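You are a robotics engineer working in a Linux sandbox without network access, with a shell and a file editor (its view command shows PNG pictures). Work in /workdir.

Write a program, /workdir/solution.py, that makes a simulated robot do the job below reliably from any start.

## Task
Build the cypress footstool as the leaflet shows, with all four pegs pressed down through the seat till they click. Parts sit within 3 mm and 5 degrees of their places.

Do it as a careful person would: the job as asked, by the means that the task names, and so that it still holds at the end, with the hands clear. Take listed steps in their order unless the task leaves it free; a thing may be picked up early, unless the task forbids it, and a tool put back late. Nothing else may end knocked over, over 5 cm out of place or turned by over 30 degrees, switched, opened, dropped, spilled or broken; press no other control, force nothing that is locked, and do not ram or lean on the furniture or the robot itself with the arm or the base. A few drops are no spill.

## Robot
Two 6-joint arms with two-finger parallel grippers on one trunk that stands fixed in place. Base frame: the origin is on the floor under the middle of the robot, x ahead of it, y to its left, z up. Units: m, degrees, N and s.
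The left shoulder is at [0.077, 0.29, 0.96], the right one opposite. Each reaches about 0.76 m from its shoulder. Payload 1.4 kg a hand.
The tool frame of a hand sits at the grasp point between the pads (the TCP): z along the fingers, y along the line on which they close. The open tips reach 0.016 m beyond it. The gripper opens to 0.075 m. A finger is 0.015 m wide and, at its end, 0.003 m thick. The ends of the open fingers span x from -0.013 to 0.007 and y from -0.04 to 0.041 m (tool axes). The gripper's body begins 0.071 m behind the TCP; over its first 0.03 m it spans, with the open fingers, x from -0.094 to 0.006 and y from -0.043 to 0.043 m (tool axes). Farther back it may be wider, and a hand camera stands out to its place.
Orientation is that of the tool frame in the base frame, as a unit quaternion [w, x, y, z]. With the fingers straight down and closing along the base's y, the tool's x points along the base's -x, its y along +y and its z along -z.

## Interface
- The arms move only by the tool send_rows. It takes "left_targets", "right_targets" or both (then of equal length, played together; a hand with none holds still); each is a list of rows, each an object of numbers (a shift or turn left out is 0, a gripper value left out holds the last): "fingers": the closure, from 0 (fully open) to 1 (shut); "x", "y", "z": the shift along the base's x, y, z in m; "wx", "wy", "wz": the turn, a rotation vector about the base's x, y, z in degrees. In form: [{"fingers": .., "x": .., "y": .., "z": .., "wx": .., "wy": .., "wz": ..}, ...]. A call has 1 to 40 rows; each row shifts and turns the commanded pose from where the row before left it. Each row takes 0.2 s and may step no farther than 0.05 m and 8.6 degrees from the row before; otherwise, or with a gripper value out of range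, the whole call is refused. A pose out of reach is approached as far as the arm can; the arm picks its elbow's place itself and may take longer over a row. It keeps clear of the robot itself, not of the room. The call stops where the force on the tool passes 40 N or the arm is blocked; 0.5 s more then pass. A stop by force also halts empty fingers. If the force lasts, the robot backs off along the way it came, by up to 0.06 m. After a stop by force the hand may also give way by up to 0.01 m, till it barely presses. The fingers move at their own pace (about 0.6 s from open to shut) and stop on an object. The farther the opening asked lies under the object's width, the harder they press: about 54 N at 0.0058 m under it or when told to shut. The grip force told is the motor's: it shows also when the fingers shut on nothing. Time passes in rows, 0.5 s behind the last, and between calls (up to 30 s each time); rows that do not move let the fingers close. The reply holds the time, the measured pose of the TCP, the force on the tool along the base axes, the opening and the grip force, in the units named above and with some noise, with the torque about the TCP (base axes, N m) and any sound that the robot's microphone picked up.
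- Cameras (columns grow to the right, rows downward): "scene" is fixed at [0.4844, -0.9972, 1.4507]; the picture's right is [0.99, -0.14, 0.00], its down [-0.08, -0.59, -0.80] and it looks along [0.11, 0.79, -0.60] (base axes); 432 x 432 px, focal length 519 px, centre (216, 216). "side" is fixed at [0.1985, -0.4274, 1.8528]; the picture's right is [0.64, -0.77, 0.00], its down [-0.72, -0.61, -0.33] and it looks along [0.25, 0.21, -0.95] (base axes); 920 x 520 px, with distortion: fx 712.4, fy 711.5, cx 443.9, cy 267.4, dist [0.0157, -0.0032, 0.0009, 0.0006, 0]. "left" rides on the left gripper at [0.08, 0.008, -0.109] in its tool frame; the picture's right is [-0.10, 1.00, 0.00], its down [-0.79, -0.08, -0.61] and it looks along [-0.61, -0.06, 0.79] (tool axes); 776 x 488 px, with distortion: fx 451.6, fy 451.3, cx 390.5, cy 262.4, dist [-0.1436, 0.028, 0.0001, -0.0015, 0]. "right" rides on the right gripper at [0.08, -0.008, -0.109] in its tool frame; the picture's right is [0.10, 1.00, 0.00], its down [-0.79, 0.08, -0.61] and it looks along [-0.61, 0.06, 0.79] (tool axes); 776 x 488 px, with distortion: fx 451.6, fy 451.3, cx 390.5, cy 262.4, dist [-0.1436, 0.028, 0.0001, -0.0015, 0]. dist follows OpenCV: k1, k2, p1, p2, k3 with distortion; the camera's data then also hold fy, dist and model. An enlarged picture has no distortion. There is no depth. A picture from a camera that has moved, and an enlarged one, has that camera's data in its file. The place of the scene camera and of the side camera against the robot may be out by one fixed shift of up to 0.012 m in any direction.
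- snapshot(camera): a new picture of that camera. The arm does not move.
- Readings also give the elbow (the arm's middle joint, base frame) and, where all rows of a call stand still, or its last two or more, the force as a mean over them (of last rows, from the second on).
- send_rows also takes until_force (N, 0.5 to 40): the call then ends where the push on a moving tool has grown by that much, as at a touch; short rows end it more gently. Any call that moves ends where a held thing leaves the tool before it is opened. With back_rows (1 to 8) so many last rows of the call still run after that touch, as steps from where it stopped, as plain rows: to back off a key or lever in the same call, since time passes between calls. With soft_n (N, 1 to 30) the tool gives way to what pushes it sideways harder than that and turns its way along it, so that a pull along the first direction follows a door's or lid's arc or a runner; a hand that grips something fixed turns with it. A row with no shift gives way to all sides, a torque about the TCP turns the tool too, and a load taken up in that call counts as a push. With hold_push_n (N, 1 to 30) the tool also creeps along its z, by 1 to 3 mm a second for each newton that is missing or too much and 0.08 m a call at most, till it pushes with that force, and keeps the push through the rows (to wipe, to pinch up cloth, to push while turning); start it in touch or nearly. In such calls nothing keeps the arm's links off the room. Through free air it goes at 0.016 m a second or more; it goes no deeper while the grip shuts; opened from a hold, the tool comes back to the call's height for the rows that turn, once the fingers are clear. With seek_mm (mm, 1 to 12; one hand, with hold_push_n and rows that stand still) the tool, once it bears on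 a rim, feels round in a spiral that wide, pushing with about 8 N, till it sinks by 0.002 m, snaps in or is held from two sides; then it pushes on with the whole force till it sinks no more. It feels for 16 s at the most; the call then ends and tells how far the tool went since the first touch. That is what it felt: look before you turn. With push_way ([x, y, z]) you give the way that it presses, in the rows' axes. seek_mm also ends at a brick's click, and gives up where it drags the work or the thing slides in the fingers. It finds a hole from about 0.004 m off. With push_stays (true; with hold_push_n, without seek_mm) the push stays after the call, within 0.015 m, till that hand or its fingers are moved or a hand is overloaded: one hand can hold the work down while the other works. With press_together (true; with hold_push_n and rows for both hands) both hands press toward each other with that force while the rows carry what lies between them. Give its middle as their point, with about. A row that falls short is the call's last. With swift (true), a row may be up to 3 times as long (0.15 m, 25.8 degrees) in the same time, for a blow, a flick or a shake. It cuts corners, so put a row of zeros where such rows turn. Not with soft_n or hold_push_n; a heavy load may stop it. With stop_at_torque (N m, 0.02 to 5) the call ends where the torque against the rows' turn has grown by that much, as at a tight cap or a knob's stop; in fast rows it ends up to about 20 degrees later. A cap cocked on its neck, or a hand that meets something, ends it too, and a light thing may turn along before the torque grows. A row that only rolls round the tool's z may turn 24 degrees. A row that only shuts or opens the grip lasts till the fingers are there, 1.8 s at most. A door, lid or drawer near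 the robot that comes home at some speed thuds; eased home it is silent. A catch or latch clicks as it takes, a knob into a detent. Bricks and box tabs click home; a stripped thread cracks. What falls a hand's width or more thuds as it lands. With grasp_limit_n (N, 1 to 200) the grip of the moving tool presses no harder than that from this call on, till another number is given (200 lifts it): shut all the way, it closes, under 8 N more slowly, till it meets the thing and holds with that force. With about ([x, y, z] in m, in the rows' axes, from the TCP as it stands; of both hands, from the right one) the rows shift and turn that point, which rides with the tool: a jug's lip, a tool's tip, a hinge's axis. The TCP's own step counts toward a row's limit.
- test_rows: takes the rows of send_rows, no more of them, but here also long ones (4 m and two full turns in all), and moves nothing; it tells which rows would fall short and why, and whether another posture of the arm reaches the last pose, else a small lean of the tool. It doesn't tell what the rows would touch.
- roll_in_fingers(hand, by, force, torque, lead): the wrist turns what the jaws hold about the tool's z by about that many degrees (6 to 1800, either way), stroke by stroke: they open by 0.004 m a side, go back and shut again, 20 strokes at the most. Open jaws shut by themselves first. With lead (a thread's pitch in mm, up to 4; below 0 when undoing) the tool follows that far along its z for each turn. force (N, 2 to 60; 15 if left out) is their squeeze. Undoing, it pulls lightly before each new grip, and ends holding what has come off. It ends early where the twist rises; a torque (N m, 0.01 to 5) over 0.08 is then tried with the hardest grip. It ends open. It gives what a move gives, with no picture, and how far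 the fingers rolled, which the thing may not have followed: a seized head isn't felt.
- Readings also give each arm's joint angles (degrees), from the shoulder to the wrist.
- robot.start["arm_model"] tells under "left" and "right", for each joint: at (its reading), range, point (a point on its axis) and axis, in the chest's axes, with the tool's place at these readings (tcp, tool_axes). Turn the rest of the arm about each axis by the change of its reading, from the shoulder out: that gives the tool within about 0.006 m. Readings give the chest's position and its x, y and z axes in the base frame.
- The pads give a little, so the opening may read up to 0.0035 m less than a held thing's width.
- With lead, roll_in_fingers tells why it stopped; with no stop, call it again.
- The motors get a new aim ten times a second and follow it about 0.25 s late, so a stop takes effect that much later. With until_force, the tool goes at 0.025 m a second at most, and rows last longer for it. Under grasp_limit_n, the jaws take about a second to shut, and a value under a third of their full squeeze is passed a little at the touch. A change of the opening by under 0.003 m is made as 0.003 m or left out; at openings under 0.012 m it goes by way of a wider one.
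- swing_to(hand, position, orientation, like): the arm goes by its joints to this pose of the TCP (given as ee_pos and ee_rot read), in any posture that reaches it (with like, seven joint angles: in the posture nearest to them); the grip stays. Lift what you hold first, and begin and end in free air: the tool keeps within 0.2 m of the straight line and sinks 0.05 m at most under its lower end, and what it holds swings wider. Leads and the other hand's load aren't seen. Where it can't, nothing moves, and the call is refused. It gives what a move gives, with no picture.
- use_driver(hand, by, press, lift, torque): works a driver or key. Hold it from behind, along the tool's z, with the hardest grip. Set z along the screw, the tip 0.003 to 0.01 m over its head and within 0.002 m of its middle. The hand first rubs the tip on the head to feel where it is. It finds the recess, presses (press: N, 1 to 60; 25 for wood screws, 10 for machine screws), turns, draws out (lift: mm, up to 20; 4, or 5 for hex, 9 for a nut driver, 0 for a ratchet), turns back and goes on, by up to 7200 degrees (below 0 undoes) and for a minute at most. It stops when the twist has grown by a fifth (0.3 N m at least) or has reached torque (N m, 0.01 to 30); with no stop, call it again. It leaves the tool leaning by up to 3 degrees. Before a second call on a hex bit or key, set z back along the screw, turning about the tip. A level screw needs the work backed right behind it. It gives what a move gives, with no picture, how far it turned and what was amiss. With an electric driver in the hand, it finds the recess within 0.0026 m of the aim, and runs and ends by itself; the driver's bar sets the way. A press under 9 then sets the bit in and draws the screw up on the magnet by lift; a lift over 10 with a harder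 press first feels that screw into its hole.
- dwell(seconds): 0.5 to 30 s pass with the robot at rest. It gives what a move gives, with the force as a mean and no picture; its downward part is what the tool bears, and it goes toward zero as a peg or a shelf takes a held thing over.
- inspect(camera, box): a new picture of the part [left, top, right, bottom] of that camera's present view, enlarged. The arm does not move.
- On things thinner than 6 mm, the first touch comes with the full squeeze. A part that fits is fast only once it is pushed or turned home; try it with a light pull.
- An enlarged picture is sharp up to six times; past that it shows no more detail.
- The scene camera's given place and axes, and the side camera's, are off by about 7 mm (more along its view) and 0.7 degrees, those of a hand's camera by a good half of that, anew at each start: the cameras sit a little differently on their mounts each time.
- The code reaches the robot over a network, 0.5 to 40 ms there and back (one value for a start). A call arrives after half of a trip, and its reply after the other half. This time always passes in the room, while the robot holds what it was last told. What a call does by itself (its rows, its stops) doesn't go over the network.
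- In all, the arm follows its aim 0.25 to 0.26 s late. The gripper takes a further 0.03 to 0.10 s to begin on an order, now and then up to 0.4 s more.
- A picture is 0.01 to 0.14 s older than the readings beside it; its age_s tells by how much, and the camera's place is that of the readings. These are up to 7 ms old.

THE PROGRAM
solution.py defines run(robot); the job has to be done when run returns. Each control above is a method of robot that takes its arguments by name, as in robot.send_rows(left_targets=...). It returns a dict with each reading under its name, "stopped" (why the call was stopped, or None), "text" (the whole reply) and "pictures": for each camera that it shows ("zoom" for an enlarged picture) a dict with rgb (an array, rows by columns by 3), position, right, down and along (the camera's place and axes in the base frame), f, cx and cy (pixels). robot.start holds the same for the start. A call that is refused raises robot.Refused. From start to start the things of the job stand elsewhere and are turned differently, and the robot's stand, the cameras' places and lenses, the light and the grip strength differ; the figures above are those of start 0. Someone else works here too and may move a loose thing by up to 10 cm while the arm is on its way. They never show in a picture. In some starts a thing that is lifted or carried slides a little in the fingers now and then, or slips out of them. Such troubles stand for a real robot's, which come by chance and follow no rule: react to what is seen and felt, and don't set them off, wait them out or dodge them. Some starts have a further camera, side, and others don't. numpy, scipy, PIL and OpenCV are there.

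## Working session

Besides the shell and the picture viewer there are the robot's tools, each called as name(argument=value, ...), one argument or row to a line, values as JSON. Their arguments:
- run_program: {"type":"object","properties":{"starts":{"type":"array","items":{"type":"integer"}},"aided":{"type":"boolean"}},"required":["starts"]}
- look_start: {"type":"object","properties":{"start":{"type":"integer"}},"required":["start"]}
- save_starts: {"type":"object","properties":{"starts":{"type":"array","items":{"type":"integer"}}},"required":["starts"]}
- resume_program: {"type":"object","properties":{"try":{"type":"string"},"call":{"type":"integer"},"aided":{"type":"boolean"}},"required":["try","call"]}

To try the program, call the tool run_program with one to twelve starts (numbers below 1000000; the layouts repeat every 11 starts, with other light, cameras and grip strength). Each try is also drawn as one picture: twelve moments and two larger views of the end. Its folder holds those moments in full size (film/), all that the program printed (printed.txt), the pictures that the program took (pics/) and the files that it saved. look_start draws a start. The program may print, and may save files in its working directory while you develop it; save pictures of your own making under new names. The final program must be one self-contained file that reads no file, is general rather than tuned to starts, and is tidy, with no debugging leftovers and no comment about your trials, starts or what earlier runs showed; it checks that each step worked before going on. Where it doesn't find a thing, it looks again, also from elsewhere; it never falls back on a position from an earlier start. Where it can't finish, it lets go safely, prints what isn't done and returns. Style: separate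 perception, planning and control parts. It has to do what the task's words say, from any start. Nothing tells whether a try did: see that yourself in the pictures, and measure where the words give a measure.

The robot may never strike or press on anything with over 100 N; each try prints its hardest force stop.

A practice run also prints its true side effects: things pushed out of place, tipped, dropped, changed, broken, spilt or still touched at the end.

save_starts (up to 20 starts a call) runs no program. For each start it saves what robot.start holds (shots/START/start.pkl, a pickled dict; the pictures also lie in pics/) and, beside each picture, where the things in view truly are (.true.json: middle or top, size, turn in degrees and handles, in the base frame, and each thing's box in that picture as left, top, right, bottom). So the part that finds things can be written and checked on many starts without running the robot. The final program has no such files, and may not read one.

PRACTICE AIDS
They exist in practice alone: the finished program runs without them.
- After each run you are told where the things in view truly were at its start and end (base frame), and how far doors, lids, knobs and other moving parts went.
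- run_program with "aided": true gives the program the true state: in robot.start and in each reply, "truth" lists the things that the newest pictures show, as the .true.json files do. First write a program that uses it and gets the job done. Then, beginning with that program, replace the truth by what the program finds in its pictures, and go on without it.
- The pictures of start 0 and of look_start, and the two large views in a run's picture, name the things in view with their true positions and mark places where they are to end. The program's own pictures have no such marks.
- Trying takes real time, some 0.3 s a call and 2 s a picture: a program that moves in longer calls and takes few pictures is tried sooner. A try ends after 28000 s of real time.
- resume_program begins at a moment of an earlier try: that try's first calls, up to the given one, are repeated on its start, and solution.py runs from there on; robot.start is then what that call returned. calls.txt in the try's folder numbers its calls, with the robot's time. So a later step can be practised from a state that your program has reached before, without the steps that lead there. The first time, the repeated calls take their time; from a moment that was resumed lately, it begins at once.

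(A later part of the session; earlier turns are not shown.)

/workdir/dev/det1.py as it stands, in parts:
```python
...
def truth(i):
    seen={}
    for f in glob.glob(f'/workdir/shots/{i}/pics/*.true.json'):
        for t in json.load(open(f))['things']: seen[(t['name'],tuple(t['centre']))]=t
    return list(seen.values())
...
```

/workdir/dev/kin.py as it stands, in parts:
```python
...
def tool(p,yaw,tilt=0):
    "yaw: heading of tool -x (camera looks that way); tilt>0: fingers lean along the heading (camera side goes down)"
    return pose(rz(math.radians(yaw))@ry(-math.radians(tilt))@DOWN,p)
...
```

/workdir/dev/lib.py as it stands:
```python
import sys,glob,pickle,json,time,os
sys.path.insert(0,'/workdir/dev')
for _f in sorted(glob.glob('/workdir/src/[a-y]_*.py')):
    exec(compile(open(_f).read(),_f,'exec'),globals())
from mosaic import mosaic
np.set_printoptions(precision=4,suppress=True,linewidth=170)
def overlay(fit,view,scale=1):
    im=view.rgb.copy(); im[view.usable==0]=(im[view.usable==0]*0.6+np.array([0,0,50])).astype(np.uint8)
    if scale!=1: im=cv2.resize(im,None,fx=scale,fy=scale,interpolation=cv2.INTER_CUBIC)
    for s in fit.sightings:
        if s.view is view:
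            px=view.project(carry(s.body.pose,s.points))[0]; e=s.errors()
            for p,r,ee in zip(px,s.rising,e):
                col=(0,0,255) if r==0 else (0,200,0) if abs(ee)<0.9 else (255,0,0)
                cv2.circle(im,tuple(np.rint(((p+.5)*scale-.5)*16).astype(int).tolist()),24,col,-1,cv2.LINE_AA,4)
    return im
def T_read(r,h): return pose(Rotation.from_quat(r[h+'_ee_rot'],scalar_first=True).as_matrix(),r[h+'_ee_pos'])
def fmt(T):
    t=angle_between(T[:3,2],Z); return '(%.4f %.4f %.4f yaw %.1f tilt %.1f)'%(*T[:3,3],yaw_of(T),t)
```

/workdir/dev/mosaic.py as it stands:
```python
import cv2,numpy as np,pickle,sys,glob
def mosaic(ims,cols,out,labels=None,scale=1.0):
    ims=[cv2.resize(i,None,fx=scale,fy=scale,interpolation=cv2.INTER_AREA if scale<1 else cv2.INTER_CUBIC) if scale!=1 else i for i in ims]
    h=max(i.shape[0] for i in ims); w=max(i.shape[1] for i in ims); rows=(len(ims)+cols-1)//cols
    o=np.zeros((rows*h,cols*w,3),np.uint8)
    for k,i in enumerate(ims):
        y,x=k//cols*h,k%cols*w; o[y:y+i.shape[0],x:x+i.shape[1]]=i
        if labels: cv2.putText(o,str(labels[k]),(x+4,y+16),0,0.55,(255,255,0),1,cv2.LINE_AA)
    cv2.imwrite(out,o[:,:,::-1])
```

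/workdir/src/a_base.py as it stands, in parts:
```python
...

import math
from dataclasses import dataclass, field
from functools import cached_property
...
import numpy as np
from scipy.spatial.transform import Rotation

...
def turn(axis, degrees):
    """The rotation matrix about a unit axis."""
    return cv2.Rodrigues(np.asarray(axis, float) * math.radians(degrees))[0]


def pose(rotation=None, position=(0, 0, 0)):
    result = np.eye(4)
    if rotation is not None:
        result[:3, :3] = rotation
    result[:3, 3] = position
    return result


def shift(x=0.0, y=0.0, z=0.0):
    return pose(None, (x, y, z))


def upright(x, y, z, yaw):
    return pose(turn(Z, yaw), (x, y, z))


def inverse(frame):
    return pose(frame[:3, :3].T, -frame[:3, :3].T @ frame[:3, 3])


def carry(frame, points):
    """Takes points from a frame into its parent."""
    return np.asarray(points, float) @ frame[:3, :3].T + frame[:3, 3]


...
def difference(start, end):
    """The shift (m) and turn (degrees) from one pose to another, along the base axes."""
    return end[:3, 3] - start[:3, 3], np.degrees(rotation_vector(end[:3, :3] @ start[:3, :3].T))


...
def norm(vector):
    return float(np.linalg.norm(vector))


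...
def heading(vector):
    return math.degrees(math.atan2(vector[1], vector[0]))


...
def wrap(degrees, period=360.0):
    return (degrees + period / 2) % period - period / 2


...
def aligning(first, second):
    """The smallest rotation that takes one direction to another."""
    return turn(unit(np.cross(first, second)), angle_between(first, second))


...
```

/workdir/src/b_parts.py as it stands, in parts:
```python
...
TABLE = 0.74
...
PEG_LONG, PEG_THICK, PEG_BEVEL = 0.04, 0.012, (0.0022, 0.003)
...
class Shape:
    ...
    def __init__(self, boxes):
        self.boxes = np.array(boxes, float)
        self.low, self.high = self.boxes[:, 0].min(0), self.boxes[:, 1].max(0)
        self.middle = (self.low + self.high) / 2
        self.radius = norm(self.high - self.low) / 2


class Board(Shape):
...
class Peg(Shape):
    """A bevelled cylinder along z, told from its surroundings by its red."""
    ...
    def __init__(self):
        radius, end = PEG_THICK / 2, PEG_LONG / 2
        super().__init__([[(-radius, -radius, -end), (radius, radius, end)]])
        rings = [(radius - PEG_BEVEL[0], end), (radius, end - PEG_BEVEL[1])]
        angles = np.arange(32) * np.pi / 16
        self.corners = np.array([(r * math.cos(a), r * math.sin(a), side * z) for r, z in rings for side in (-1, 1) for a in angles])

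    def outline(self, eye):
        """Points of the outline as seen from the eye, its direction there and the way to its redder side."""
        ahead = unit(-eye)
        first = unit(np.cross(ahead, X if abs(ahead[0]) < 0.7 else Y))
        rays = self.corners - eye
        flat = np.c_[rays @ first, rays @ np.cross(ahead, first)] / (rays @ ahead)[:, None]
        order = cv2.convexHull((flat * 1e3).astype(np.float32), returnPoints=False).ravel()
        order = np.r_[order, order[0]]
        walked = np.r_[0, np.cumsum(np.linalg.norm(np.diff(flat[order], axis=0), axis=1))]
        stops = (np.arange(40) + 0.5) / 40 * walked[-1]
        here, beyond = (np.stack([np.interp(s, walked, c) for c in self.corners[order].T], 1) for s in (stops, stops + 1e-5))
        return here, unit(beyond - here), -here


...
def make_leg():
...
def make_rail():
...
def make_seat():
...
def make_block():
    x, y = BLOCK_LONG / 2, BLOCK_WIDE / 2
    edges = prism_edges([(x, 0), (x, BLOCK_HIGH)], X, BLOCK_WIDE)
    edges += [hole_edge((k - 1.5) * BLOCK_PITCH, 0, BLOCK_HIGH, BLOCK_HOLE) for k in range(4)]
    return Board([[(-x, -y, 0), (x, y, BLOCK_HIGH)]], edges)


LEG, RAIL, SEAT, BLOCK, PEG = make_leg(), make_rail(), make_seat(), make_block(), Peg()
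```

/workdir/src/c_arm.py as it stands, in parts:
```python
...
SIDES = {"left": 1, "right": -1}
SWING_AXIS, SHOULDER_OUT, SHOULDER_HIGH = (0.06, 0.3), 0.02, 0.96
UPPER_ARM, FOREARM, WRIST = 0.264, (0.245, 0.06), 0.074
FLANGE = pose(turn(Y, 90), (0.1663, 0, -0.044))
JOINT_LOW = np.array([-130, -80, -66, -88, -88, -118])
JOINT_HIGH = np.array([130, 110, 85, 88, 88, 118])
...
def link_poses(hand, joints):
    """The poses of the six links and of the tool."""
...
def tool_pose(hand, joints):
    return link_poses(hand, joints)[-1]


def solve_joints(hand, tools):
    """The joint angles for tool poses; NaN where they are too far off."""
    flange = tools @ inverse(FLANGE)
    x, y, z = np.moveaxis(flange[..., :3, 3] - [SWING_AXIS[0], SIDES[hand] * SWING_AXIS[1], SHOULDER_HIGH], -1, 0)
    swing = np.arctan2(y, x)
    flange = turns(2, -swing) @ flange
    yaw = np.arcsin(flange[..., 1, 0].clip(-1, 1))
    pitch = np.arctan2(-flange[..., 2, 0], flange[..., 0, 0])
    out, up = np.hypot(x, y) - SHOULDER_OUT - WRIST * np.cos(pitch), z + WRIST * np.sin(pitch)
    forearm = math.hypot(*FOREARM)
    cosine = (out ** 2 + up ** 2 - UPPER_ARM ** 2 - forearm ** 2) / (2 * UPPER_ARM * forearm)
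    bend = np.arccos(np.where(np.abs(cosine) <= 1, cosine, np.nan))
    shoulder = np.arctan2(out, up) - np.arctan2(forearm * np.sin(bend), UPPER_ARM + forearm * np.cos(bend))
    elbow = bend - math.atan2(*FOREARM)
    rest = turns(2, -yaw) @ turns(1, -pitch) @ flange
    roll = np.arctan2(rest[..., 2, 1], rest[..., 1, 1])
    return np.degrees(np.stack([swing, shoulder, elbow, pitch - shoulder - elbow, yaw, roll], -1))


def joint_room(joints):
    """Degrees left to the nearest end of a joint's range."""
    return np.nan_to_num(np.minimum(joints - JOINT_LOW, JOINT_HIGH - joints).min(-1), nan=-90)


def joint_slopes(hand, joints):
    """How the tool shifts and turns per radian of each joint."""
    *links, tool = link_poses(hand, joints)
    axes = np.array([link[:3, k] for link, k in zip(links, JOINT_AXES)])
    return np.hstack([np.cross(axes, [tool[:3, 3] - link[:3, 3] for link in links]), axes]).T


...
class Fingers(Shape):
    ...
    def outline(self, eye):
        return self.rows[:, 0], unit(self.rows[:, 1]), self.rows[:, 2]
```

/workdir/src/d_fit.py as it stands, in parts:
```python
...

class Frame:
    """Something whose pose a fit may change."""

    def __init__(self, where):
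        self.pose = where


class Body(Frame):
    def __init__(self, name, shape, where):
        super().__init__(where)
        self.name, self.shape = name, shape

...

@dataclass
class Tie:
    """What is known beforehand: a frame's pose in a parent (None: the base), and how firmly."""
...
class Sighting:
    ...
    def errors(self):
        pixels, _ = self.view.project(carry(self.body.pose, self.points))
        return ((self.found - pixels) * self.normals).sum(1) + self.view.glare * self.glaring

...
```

View /workdir/view/m1.png

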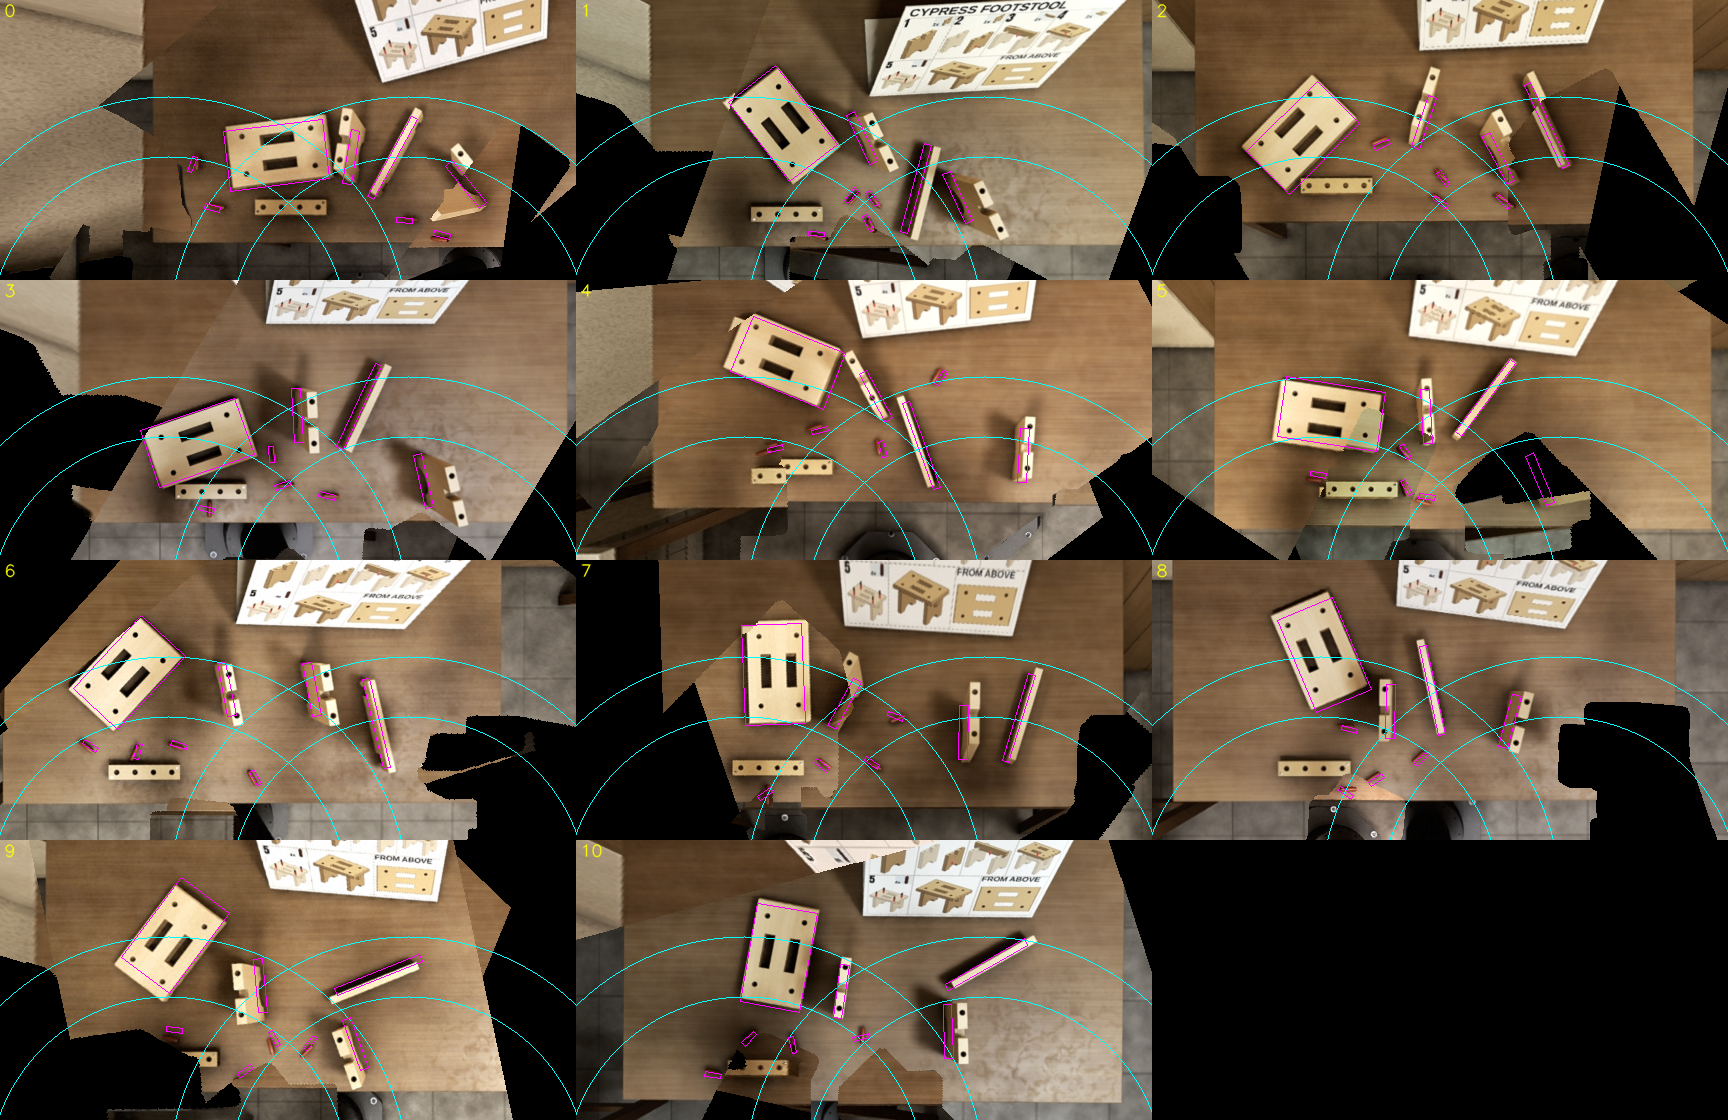

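```bash
cd /workdir && head -c 5000 runs/003_start0/printed.txt; echo; head -c 1500 runs/003_start0/calls.txt; python - <<'EOF'
import sys; sys.path.insert(0,'dev')
from lib import *
D=pickle.load(open('runs/004_start0/data.pkl','rb'))
for p in D:
    if p['tag'] in('r0','r1','r2','r3','r4','r5','r6','r7'): print(p['tag'],p['read']['right_ee_pos'],p['read']['right_contact_force'])
    if p['tag'] in('l0','l1','l2','l3','l4','l5'): print(p['tag'],p['read']['left_ee_pos'],p['read']['left_contact_force'])
for p in D[-2:]+[q for q in D if q['tag']in('l2','l2z')]: print({k:(v if k not in('rgb','read','truth') else 0) for k,v in p.items()})
EOF
```

```text
down dt 2.17 [] None 1.6
     right [0.348, -0.2718, 0.9671] [4.9, 13.4, 0.0, 92.5, 74.2, 90.1, 5.0] [-1.5, -0.2, 0.4] [0.03, 0.01, -0.02] 0.075
clock: 1.6
left_ee_pos: [0.3059, 0.1345, 1.0184]
left_ee_rot: [0.0, 0.0, 1.0, -0.002]
left_contact_force: [0.3, -0.1, 0.3]
left_torque: [0.0, 0.0, 0.0]
left_width: 0.075
left_finger_force: 0.0
left_joint angles: [29.6, 14.2, 0.0, 79.8, 85.8, 89.8, 29.6]
left_elbow: [0.1341, 0.2579, 1.216]
right_ee_pos: [0.348, -0.2718, 0.9671]
right_ee_rot: [-0.001, 0.001, 1.0, -0.001]
right_contact_force: [-1.5, -0.2, 0.4]
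right_torque: [0.03, 0.01, -0.02]
right_width: 0.075
right_finger_force: 0.1
right_joint angles: [4.9, 13.4, 0.0, 92.5, 74.2, 90.1, 5.0]
right_elbow: [0.1409, -0.2931, 1.2168]
right joints allow a turn about the tool's z of: [120.0, -130.0]
chest position: [0.0, -0.0, 0.9599]
chest axes: [[1.0, 0.0, 0.0], [0.0, 1.0, 0.0], [0.0, 0.0, 1.0]]
still dt 1.45 [] None 3.2
     right [0.3482, -0.2715, 0.9671] [4.9, 13.4, 0.0, 92.4, 74.2, 90.1, 5.0] [-0.2, -0.6, 0.5] [0.03, -0.01, 0.0] 0.075
x+1 dt 0.89 [] None 3.9
     right [0.3485, -0.2714, 0.9673] [5.0, 13.6, 0.0, 92.2, 74.2, 90.1, 5.0] [-0.1, -0.8, -0.5] [0.05, 0.01, 0.01] 0.075
x+1 dt 0.86 [] None 4.7
     right [0.3492, -0.2712, 0.9672] [5.0, 13.7, 0.0, 92.0, 74.3, 90.1, 5.0] [-1.4, -0.2, 0.3] [0.03, 0.02, -0.01] 0.075
x+1 dt 0.87 [] None 5.4
     right [0.3499, -0.271, 0.9662] [5.0, 14.0, 0.0, 92.0, 74.2, 90.1, 5.0] [-2.4, -1.0, -0.2] [0.0, 0.02, 0.02] 0.075
x+1 dt 1.36 [] None 6.2
     right [0.3504, -0.2709, 0.9663] [5.0, 14.1, 0.0, 91.8, 74.2, 90.1, 5.0] [-1.5, -0.1, -1.2] [-0.03, 0.0, 0.05] 0.075
x+1 dt 0.88 [] None 6.9
     right [0.3526, -0.2706, 0.9665] [5.0, 14.4, 0.0, 91.3, 74.3, 90.1, 5.0] [-1.0, -0.4, -0.9] [0.01, 0.02, 0.02] 0.075
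x+1 dt 0.80 [] None 7.7
     right [0.3533, -0.2706, 0.9665] [5.0, 14.6, 0.0, 91.1, 74.3, 90.1, 5.0] [-0.8, 0.1, -0.5] [0.0, -0.01, 0.01] 0.075
x+1 dt 0.87 [] None 8.4
     right [0.3545, -0.2707, 0.9665] [5.0, 14.9, 0.0, 90.7, 74.4, 90.1, 5.0] [0.2, 0.2, -0.9] [0.01, 0.01, 0.0] 0.075
x+1 dt 0.87 [] None 9.2
     right [0.3557, -0.2708, 0.9666] [5.0, 15.2, 0.0, 90.4, 74.5, 90.1, 5.0] [-2.4, 0.4, -0.7] [0.04, 0.01, 0.04] 0.075
x-1 dt 0.94 [] None 9.9
     right [0.3545, -0.2709, 0.9653] [5.0, 15.0, 0.0, 90.8, 74.3, 90.1, 5.0] [1.5, 0.3, 0.1] [-0.01, 0.01, 0.02] 0.075
x-1 dt 0.91 [] None 10.7
     right [0.3528, -0.2711, 0.9659] [5.0, 14.7, 0.0, 91.2, 74.3, 90.1, 5.1] [1.1, 1.1, 0.0] [0.04, -0.01, -0.03] 0.075
x-1 dt 1.34 [] None 11.4
     right [0.3524, -0.2709, 0.9657] [5.0, 14.6, 0.0, 91.3, 74.3, 90.1, 5.1] [0.5, 0.0, -0.7] [0.01, 0.0, -0.03] 0.075
x-1 dt 0.86 [] None 12.1
     right [0.3511, -0.2702, 0.9665] [5.1, 14.3, 0.0, 91.5, 74.3, 90.1, 5.2] [1.2, 0.2, 0.3] [0.03, -0.01, -0.02] 0.075
x-1 dt 0.89 [] None 12.9
     right [0.3511, -0.2702, 0.9665] [5.1, 14.3, 0.0, 91.5, 74.3, 90.1, 5.2] [0.5, -0.5, -0.2] [0.02, 0.03, -0.01] 0.075
x-1 dt 0.94 [] None 13.6
     right [0.3491, -0.2706, 0.9661] [5.1, 13.9, 0.0, 92.1, 74.3, 90.1, 5.2] [0.5, 0.0, -0.1] [0.04, 0.02, 0.02] 0.075
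x-1 dt 0.86 [] None 14.4
     right [0.3488, -0.2702, 0.9666] [5.2, 13.8, 0.0, 92.1, 74.3, 90.1, 5.2] [1.9, -1.3, 0.1] [0.03, 0.01, 0.02] 0.075
x-1 dt 0.85 [] None 15.1
     right [0.3471, -0.27, 0.9663] [5.2, 13.5, 0.0, 92.6, 74.2, 90.1, 5.3] [1.0, -1.1, 0.7] [0.01, 0.03, 0.01] 0.075
x-1 dt 0.86 [] None 15.9
     right [0.3467, -0.27, 0.9662] [5.2, 13.4, 0.0, 92.7, 74.1, 90.1, 5.3] [0.4, -0.4, 0.4] [0.01, 0.05, 0.01] 0.075
x-1 dt 1.35 [] None 16.6
     right [0.3454, -0.2702, 0.9663] [5.2, 13.1, 0.0, 93.1, 74.1, 90.1, 5.3] [2.2, 0.6, -0.1] [0.01, 0.01, 0.01] 0.075
y+1 dt 0.84 [] None 17.4
     right [0.346, -0.2692, 0.9668] [5.4, 13.2, 0.0, 92.9, 74.2, 90.1, 5.4] [0.8, 0.4, 0.4] [0.02, 0.04, 0.02] 0.075
y+1 dt 0.85 [] None 18.1
     right [0.346, -0.2683, 0.9669] [5.5, 13.2, 0.0, 92.9, 74.1, 90.1, 5.6] [-0.8, 0.1, -0.5] [0.01, 0.0, -0.01] 0.075
y+1 dt 0.89 [] None 18.9
     right [0.3454, -0.267, 0.9665] [5.8, 13.1, 0.0, 93.1, 74.0, 90.1, 5.8] [1.5, 0.8, 0.2] [0.0, -0.01, 0.02] 0.075
y+1 dt 0.90 [] None 19.6
     right [0.3452, -0.2661, 0.9663] [6.0, 13.1, 0.0, 93.1, 74.0, 90.1, 6.0] [1.3, -0.1, 0.8] [0.02, 0.02, -0.02] 0.075
y+1 dt 0.88 [] None 20.4
     right [0.3454, -0.2651, 0.9664] [6.1, 13.2, 0.0, 93.0, 74.1, 90.1, 6.1] [-1.3, -0.1, -0.7] [0.04, -0.01, 0.03] 0.075
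y+1 dt 0.86 [] None 21.1
     right [0.3453, -0.265, 0.9664] [6.1, 13.1, 0.0, 93.0, 74.0, 90.1, 6.1] [0.9, 0.9, 0.0] [0.02, -0.02, 0.0] 0.075
y-1 dt 1.37 [] None 21.8
     right [0.3457, -0.265, 0.9666] [6.1, 13.2, 0.0, 92.9, 74.1, 90.1, 6.1] [-2.0, 0.0, 0.4] [0.02, 0.05, -0.01] 0.075
y-1 dt 0.84 [] None 22.6
     right [0.3455, -0.2661, 0.9663] [5.9, 13.1, 0.0, 93.0, 74.0, 90.1, 6.0] [1.6, 0.4, 0.2] [0.05, 0.04, -0.03] 0.075
y-1 dt 0.88 [] None 23.3
     right [0.3459, -0.2666, 0.9663] [5.8, 13.2, 0.0, 92.9, 74.0, 90.1, 6.0] [-1.2, -0.3, -0.3] [0.03, -0.02, -0.01] 0.075
y-1 dt 0.86 [] None 24.1
     right [0.3456, -0.268, 0.9663] [5.6, 
1 1.6 s send_rows
2 3.2 s send_rows
3 3.9 s send_rows
4 4.7 s send_rows
5 5.4 s send_rows
6 6.2 s send_rows
7 6.9 s send_rows
8 7.7 s send_rows
9 8.4 s send_rows
10 9.2 s send_rows
11 9.9 s send_rows
12 10.7 s send_rows
13 11.4 s send_rows
14 12.1 s send_rows
15 12.9 s send_rows
16 13.6 s send_rows
17 14.4 s send_rows
18 15.1 s send_rows
19 15.9 s send_rows
20 16.6 s send_rows
21 17.4 s send_rows
22 18.1 s send_rows
23 18.9 s send_rows
24 19.6 s send_rows
25 20.4 s send_rows
26 21.1 s send_rows
27 21.8 s send_rows
28 22.6 s send_rows
29 23.3 s send_rows
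30 24.1 s send_rows
31 24.8 s send_rows
32 25.6 s send_rows
33 26.3 s send_rows
34 27.1 s send_rows
35 27.8 s send_rows
36 28.6 s send_rows
37 29.3 s send_rows
38 30.1 s send_rows
39 30.8 s send_rows
40 31.6 s send_rows
41 32.3 s send_rows
42 33.0 s send_rows
43 33.8 s send_rows
44 34.5 s send_rows
45 35.3 s send_rows
46 36.0 s send_rows
47 36.8 s send_rows
48 37.5 s send_rows
49 41.0 s dwell
50 41.1 s snapshot
51 41.1 s test_rows
r0 [0.4191, -0.4306, 0.9302] [-1.2, -0.3, -1.3]
r1 [0.4187, -0.4295, 0.9007] [-1.0, -0.6, 0.3]
r2 [0.4397, -0.4453, 0.8845] [-2.8, 1.6, -0.1]
r3 [0.4006, -0.3626, 0.9192] [1.7, -0.3, 0.7]
r4 [0.4598, -0.2966, 0.9197] [-1.0, 0.1, 0.0]
r5 [0.4614, -0.3016, 0.9208] [1.0, 0.5, -0.2]
r6 [0.4776, -0.1659, 0.9002] [-1.3, -0.8, 0.0]
r7 [0.4517, -0.1983, 0.9187] [-2.9, -0.5, -1.4]
l0 [0.4195, 0.0489, 0.9201] [-1.7, 2.2, -1.8]
l1 [0.4508, 0.0527, 0.8193] [-2.5, 1.7, 0.6]
l2 [0.4106, 0.0389, 0.7903] [2.1, -0.5, -1.1]
l3 [0.4491, 0.0494, 0.9013] [-2.6, 2.3, -1.2]
l4 [0.3982, 0.2002, 0.8484] [-0.7, -1.0, 0.0]
l5 [0.3815, 0.1891, 0.7705] [0.8, 0.5, 0.8]
{'position': array([ 0.1985, -0.4274,  1.8528]), 'right': array([ 0.6422, -0.7665,  0.    ]), 'down': array([-0.7249, -0.6074, -0.325 ]), 'along': array([ 0.2491,  0.2087, -0.9457]), 'f': 2232.6, 'cx': 736.8, 'cy': 537.4, 'age_s': 0.107, 'rgb': 0, 'tag': 'fix', 'cam': 'side', 'zoom': True, 'read': 0, 'truth': 0}
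{'position': array([ 0.4844, -0.9972,  1.4507]), 'right': array([ 0.9901, -0.1403,  0.    ]), 'down': array([-0.0842, -0.5939, -0.8001]), 'along': array([ 0.1123,  0.7922, -0.5999]), 'f': 1885.1, 'cx': 397.5, 'cy': 308.6, 'age_s': 0.113, 'rgb': 0, 'tag': 'fix', 'cam': 'scene', 'zoom': True, 'read': 0, 'truth': 0}
{'position': array([0.2862, 0.0466, 0.8445]), 'right': array([0.0854, 0.995 , 0.0528]), 'down': array([ 0.3795, -0.0815,  0.9216]), 'along': array([ 0.9212, -0.0586, -0.3845]), 'f': 451.6, 'cx': 390.5, 'cy': 262.4, 'fy': 451.3, 'dist': array([-0.1436,  0.028 ,  0.0001, -0.0015,  0.    ]), 'model': 'radial', 'age_s': 0.126, 'rgb': 0, 'tag': 'l2', 'cam': 'left', 'zoom': False, 'read': 0, 'truth': 0}
{'position': array([0.2861, 0.0466, 0.8445]), 'right': array([0.0857, 0.995 , 0.053 ]), 'down': array([ 0.3798, -0.0818,  0.9215]), 'along': array([ 0.9211, -0.0587, -0.3849]), 'f': 1135.3, 'cx': 1107.7, 'cy': 322.2, 'age_s': 0.119, 'rgb': 0, 'tag': 'l2z', 'cam': 'left', 'zoom': True, 'read': 0, 'truth': 0}
```

```bash
cd /workdir && df -h . | tail -1; ls runs/004_start0 runs/004_start0/pics | head -20; cat runs/004_start0/pics/$(ls runs/004_start0/pics | grep json | sed -n 6p) | head -c 600; echo; tail -c 1800 runs/003_start0/printed.txt; python - <<'EOF'
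import pickle
S=pickle.load(open('/workdir/shots/0/start.pkl','rb'))
print([ (j['at'],j['range']) for j in S['arm_model']['right']['joints']] if 'joints' in S['arm_model']['right'] else S['arm_model']['right'])
for i in range(20):
    S=pickle.load(open(f'/workdir/shots/{i}/start.pkl','rb'))
    print(i,S['left_ee_pos'],S['right_ee_pos'],S['pictures']['side']['position'].round(2),S['pictures']['scene']['position'].round(2))
EOF
```

```text
/dev/vda        252G  1.9G   80G   3% /
runs/004_start0:
calls.txt
data.pkl
film
film.png
pics
printed.txt
solution.py

runs/004_start0/pics:
000_left.json
000_left.png
000_right.json
000_right.png
000_scene.json
000_scene.png
000_side.json
000_side.png
002_zoom.json
002_zoom.png
{"position": [0.4844, -0.9972, 1.4507], "right": [0.9901, -0.1403, 0.0], "down": [-0.0842, -0.5939, -0.8001], "along": [0.1123, 0.7922, -0.5999], "f": 2804.2, "cx": 783.0, "cy": 288.9, "age_s": 0.128}
e 34.5
     right [0.3456, -0.2727, 0.9681] [4.8, 13.0, 0.0, 92.8, 74.4, 90.2, 5.0] [0.9, 0.4, 0.2] [0.0, -0.01, -0.06] 0.075
z-1 dt 0.85 [] None 35.3
     right [0.3455, -0.2727, 0.968] [4.8, 13.0, 0.0, 92.8, 74.4, 90.2, 5.0] [1.2, 0.0, 0.4] [0.01, 0.04, 0.0] 0.075
z-1 dt 0.79 [] None 36.0
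     right [0.3451, -0.2719, 0.9667] [4.9, 13.1, 0.0, 93.1, 74.2, 90.2, 5.1] [-0.6, 0.0, 0.2] [0.02, -0.04, -0.03] 0.075
z-1 dt 0.79 [] None 36.8
     right [0.3455, -0.2717, 0.9663] [4.9, 13.0, 0.0, 93.2, 74.0, 90.2, 5.1] [1.1, 0.5, 0.8] [0.03, 0.02, 0.01] 0.075
z-1 dt 1.28 [] None 37.5
     right [0.3453, -0.2718, 0.9649] [5.0, 13.1, 0.0, 93.5, 73.7, 90.2, 5.1] [-1.9, 1.0, -0.3] [0.04, -0.01, -0.05] 0.075
3.002922296524048 clock: 41.0
left_ee_pos: [0.3058, 0.1344, 1.0184]
left_ee_rot: [0.0, 0.0, 1.0, -0.002]
left_contact_force: [0.6, 0.4, -0.3]
left_mean force: [-0.12, 0.01, -0.02]
left_torque: [-0.01, 0.03, 0.05]
left_width: 0.075
left_finger_force: 0.0
left_joint angles: [29.7, 14.2, 0.0, 79.8, 85.8, 89.8, 29.6]
left_elbow: [0.1341, 0.2579, 1.216]
right_ee_pos: [0.3453, -0.2718, 0.965]
right_ee_rot: [-0.002, 0.001, 1.0, -0.002]
right_contact_force: [-0.9, 0.6, 0.8]
right_mean force: [-0.4, -0.05, -0.24]
right_torque: [0.0, 0.02, 0.01]
right_width: 0.075
right_finger_force: 0.1
right_joint angles: [5.0, 13.1, 0.0, 93.4, 73.8, 90.2, 5.1]
right_elbow: [0.139, -0.2929, 1.217]
chest position: [0.0, -0.0, 0.9599]
chest axes: [[1.0, 0.0, 0.0], [0.0, 1.0, 0.0], [0.0, 0.0, 1.0]]
2.05385160446167 taken ['stopped', 'text', 'taken', 'pictures']
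0.315288782119751 right hand would fall short: row 1 (row 1: joint 4 at its end (1 is at the shoulder); short by 0.181 m and 0.0 degrees; no clear posture reaches the last pose from here) ['stopped', 'text', 'right hand would fall short', 'pictures']
{'at': [-36.22, 3.74, 0.0, 92.43, 83.57, 90.51, -36.06], 'range': [[-148.0, 173.0], [-88.0, 118.0], [0.0, 0.0], [2.0, 175.0], [-88.0, 88.0], [2.0, 178.0], [-118.0, 118.0]], 'point': [[0.06, -0.3, -0.0409], [0.0762, -0.3118, 0.0], [0.0762, -0.3118, 0.0], [0.0901, -0.322, 0.2634], [0.2918, -0.4697, 0.2967], [0.3239, -0.4933, 0.2229], [0.292, -0.4703, 0.1874]], 'axis': [[0.0, 0.0, 1.0], [0.5909, 0.8068, 0.0], [0.0, 0.0, 0.0], [0.5909, 0.8068, 0.0], [0.5909, 0.8068, 0.0], [-0.8068, 0.5908, -0.0045], [-0.0017, -0.0099, -1.0]], 'slides': [False, False, False, False, False, False, False], 'tcp': [0.2478, -0.4715, 0.0565], 'tool_axes': [[-1.0, 0.0029, 0.0016], [0.0028, 0.9999, -0.0099], [-0.0017, -0.0099, -1.0]]}
0 [0.3058, 0.1344, 1.0184] [0.2478, -0.4714, 1.0165] [ 0.2  -0.43  1.85] [ 0.48 -1.    1.45]
1 [0.2974, 0.1513, 1.0182] [0.259, -0.0882, 1.0181] [0.6  0.3  1.78] [ 0.11 -0.98  1.7 ]
2 [0.2617, 0.4567, 1.0151] [0.2964, -0.154, 1.0182] [0.18 0.13 1.85] [ 0.4  -0.69  1.5 ]
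3 [0.2535, 0.1039, 1.018] [0.3025, -0.1405, 1.0185] [0.69 0.19 1.81] [ 0.13 -1.02  1.61]
4 [0.3002, 0.1461, 1.0182] [0.2573, -0.462, 1.0172] [ 0.33 -0.19  1.83] [ 0.72 -0.69  1.57]
5 [0.2873, 0.1693, 1.0184] [0.2637, -0.0696, 1.0182] [0.31 0.15 1.84] [0.14 0.72 1.5 ]
6 [0.2892, 0.2693, 1.018] [0.3988, -0.2988, 0.8844] [0.67 0.33 1.82] [-0.07  1.07  1.58]
7 [0.2603, 0.0841, 1.0179] [0.251, -0.4694, 1.0162] [ 0.06 -0.09  1.8 ] [0.29 0.47 1.67]
8 [0.2884, 0.1686, 1.0182] [0.3996, -0.3003, 0.8844] [0.58 0.07 1.8 ] [0.34 0.6  1.59]
9 [0.3023, 0.1414, 1.0182] [0.2539, -0.1, 1.0182] [ 0.52 -0.27  1.84] [ 0.25 -0.69  1.52]
10 [0.286, 0.1736, 1.018] [0.2681, -0.0538, 1.0184] [0.49 0.04 1.89] [ 0.08 -1.07  1.62]
11 [0.2631, 0.0726, 1.0182] [0.2855, -0.1722, 1.018] [ 0.55 -0.33  1.91] [ 0.32 -0.83  1.64]
12 [0.2945, 0.1572, 1.0183] [0.2926, -0.1622, 1.0181] [ 0.17 -0.01  1.83] [ 0.02 -1.    1.64]
13 [0.2562, 0.0965, 1.018] [0.2562, -0.4633, 1.0183] [ 0.27 -0.31  1.84] [0.23 0.8  1.44]
14 [0.2641, 0.0684, 1.0183] [0.2889, -0.168, 1.018] [ 0.28 -0.11  1.84] [-0.1  -1.33  1.77]
15 [0.2615, 0.4584, 1.0164] [0.2578, -0.462, 1.0166] [0.42 0.07 1.9 ] [ 0.34 -0.55  1.72]
16 [0.2407, 0.2926, 0.8083] [0.2614, -0.0782, 1.0182] [0.24 0.   1.83] [0.11 0.55 1.64]
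17 [0.2928, 0.2657, 1.0179] [0.3991, -0.3009, 0.8843] [0.56 0.04 1.86] [0.15 0.83 1.41]
18 [0.2631, 0.073, 1.018] [0.2905, -0.1647, 1.0182] [ 0.1 -0.1  1.8] [0.57 0.52 1.61]
19 [0.303, 0.2538, 1.018] [0.2654, -0.0632, 1.0182] [0.21 0.06 1.78] [0.21 0.75 1.43]
```

```bash
cd /workdir && python - <<'EOF'
import re
s=open('src/c_arm.py').read()
a=s.index('def solve_joints'); b=s.index('def joint_room')
s=s[:a]+'''def solve_joints(hand, tools):
    """The joint angles for tool poses; NaN where they are too far off."""
    wrist = tools[..., :3, :] @ inverse(FLANGE)[:, 3]
    x, y, z = np.moveaxis(wrist - [SWING_AXIS[0], SIDES[hand] * SWING_AXIS[1], SHOULDER_HIGH], -1, 0)
    swing = np.arctan2(y, x)
    cosine, sine = np.cos(swing)[..., None], np.sin(swing)[..., None]
    outward = cosine * tools[..., 0, :3] + sine * tools[..., 1, :3]
    sideways = cosine * tools[..., 1, :3] - sine * tools[..., 0, :3]
    yaw, pitch = np.arcsin(sideways[..., 2].clip(-1, 1)), np.arctan2(-tools[..., 2, 2], outward[..., 2])
    over = np.sin(pitch)[..., None] * outward + np.cos(pitch)[..., None] * tools[..., 2, :3]
    roll = np.arctan2(over[..., 1], -over[..., 0])
    out, up = np.hypot(x, y) - SHOULDER_OUT - WRIST * np.cos(pitch), z + WRIST * np.sin(pitch)
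    forearm = math.hypot(*FOREARM)
    stretch = (out ** 2 + up ** 2 - UPPER_ARM ** 2 - forearm ** 2) / (2 * UPPER_ARM * forearm)
    bend = np.arccos(np.where(np.abs(stretch) <= 1, stretch, np.nan))
    shoulder = np.arctan2(out, up) - np.arctan2(forearm * np.sin(bend), UPPER_ARM + forearm * np.cos(bend))
    elbow = bend - math.atan2(*FOREARM)
    return np.degrees(np.stack([swing, shoulder, elbow, pitch - shoulder - elbow, yaw, roll], -1))


'''+s[b:]
s=s.replace("JOINT_LOW = np.array([-130, -80, -66, -88, -88, -118])","JOINT_LOW = np.array([-130, -80, -60, -88, -88, -118])")
s+='''class Arm:
    """One arm's readings, with a running estimate (a Kalman filter) of how far they lie from the truth.

    The errors are a lasting and a passing offset of each joint, in radians, and a shift of the whole arm.
    """

    SPREADS = np.r_[np.radians([2.5] * 6 + [0.5] * 6), 0.006, 0.006, 0.003]
    PASSING = slice(6, 12)
    MEMORY = 80.0  # degrees of joint travel over which the passing offsets are renewed

    def __init__(self, hand, reply):
        self.hand = hand
        self.errors, self.covariance = np.zeros(15), np.diag(self.SPREADS ** 2)
        self.tool = Frame(np.eye(4))
        self.load = self.in_hand = self.joints = None
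        self.read(reply)

    def read(self, reply):
        rotation = Rotation.from_quat(np.roll(reply[self.hand + "_ee_rot"], -1)).as_matrix()
        self.reading = pose(rotation, reply[self.hand + "_ee_pos"])
        self.opening, self.force = reply[self.hand + "_width"], np.array(reply[self.hand + "_contact_force"])
        joints = solve_joints(self.hand, self.reading)
        if np.isnan(joints).any():
            angles, side = np.delete(reply[self.hand + "_joint angles"], 2), SIDES[self.hand]
            joints = (angles - [0, 0, 90, 0, 90, 0]) * [-side, 1, 1, 1, side, -side]
        if self.joints is not None:
            self.forget(np.abs(joints - self.joints).sum())
        self.joints = joints
        self._place()

    def forget(self, travel):
        kept = np.ones(15)
        kept[self.PASSING] = math.exp(-travel / self.MEMORY)
        self.errors = self.errors * kept
        self.covariance = self.covariance * np.outer(kept, kept) + np.diag(self.SPREADS ** 2 * (1 - kept ** 2))

    @property
    def offsets(self):
        return np.degrees(self.errors[:6] + self.errors[self.PASSING])

    def links(self, joints=None):
        """The true poses of the links and the tool at these joint readings."""
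        joints = self.joints if joints is None else joints
        return [shift(*self.errors[12:]) @ link for link in link_poses(self.hand, joints + self.offsets)]

    def solve(self, tools):
        """The joint readings at which the tool truly has these poses."""
        moved = np.array(tools)
        moved[..., :3, 3] -= self.errors[12:]
        return solve_joints(self.hand, moved) - self.offsets

    def _slopes(self):
        slopes = joint_slopes(self.hand, self.joints + self.offsets)
        return np.hstack([slopes, slopes, np.eye(6)[:, :3]])

    def tool_doubt(self):
        """The covariance of the tool's shift and turn along the base axes."""
        slopes = self._slopes()
        return slopes @ self.covariance @ slopes.T + np.diag([2e-4] * 3 + [1e-3] * 3) ** 2

    def learn(self, seen, doubt):
        """Takes in a pose of the tool, with its covariance, that a fit found from this estimate."""
        before = self.tool_doubt()
        gain = self.covariance @ self._slopes().T @ np.linalg.inv(before)
        for _ in range(3):
            step, spin = difference(self.links()[-1], seen)
            self.errors = self.errors + gain @ np.r_[step, np.radians(spin)]
        self.covariance = self.covariance - gain @ (before - doubt) @ gain.T
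        self._place()

    def _place(self):
        self.tool.pose = self.links()[-1]
        if self.load is not None:
            self.load.pose = self.tool.pose @ self.in_hand
'''
open('src/c_arm.py','w').write(s)

# Frame and Body move to the base
d=open('src/d_fit.py').read()
a=d.index('class Frame:'); b=d.index('@dataclass\nclass Tie')
d=d[:a]+d[b:]
open('src/d_fit.py','w').write(d)
s=open('src/a_base.py').read().rstrip()+'''


class Frame:
    """Something whose pose a fit may change."""

    def __init__(self, where):
        self.pose = where


'''
open('src/a_base.py','w').write(s)
s=open('src/b_parts.py').read().rstrip()+'\n\n\n'
s=s.replace('''LEG, RAIL, SEAT, BLOCK, PEG = make_leg(), make_rail(), make_seat(), make_block(), Peg()
''','''LEG, RAIL, SEAT, BLOCK, PEG = make_leg(), make_rail(), make_seat(), make_block(), Peg()
NAMES = {LEG: "leg", RAIL: "rail", SEAT: "seat", BLOCK: "block", PEG: "peg"}


class Body(Frame):
    """A thing in the room; on_table says that it is known to rest there."""

    def __init__(self, shape, where, on_table=True):
        super().__init__(where)
        self.shape, self.on_table = shape, on_table

    @property
    def middle(self):
        return carry(self.pose, self.shape.middle)

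    @property
    def corners(self):
        return carry(self.pose, self.shape.corners)


def levelled(shape, where):
    """The nearest pose in which a shape rests on the table."""
    axes = where[:3, :3].T
    if shape is PEG:
        return lying_peg(where[0, 3], where[1, 3], heading(axes[2]))
    up = axes[np.abs(axes[:, 2]).argmax()]
    rotation = aligning(up * np.sign(up[2]), Z) @ where[:3, :3]
    lowest = (shape.corners @ rotation.T)[:, 2].min()
    return pose(rotation, (where[0, 3], where[1, 3], TABLE - lowest))


def lying_peg(x, y, facing, height=TABLE + PEG_THICK / 2):
    return upright(x, y, height, facing) @ pose(turn(Y, 90))
''')
s=s.replace('''        self.radius = norm(self.high - self.low) / 2
''','''        self.radius = norm(self.high - self.low) / 2
        self.corners = np.array(list(itertools.product(*zip(self.low, self.high))))
''')
s=s.replace("self.corners = np.array([(r * math.cos(a)","self.rims = np.array([(r * math.cos(a)").replace("rays = self.corners - eye","rays = self.rims - eye").replace("for c in self.corners[order].T","for c in self.rims[order].T")
open('src/b_parts.py','w').write(s)
s=open('src/a_base.py').read().replace("import math\n","import itertools\nimport math\n").replace("from scipy.spatial.transform","from scipy import fft\nfrom scipy.spatial.transform")
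open('src/a_base.py','w').write(s)
s=open('src/c_arm.py').read()
s=s.replace("self.rows[:, 2]\n\n\nclass Arm","self.rows[:, 2]\n\n\nclass Arm")
open('src/c_arm.py','w').write(s.rstrip()+'\n\n\n')
EOF
cat > /tmp/t.py <<'EOF'
import sys; sys.path.insert(0,'/workdir/dev')
from lib import *
rng=np.random.default_rng(0)
q=rng.uniform(JOINT_LOW*0.6,JOINT_HIGH*0.6,(200000,6)); q[:,1]=np.abs(q[:,1])
T=tool_pose('left',q); t0=time.time(); q2=solve_joints('left',T); print(time.time()-t0, np.mean(np.abs(wrap(q2-q)).max(1)<1e-4))
S=pickle.load(open('/workdir/shots/0/start.pkl','rb'))
for h in SIDES:
    a=Arm(h,S); print(a.joints,S[h+'_joint angles'],np.sqrt(np.diag(a.tool_doubt())))
EOF
python /tmp/t.py; grep -n "class Arm" -B4 src/c_arm.py
```

```text
0.1679232120513916 1.0
[-29.6456  14.1888 -10.1862  85.884   -0.1992 -29.6458] [29.7, 14.2, 0.0, 79.8, 85.8, 89.8, 29.6] [0.0159 0.0158 0.0158 0.0543 0.0705 0.0629]
[-36.1886   3.7508   2.4311  83.5729  -0.5303 -36.0752] [-36.2, 3.7, 0.0, 92.4, 83.6, 90.5, -36.1] [0.0157 0.0147 0.0146 0.058  0.0675 0.0629]
134-    def outline(self, eye):
135-        return self.rows[:, 0], unit(self.rows[:, 1]), self.rows[:, 2]
136-
137-
138:class Arm:
```

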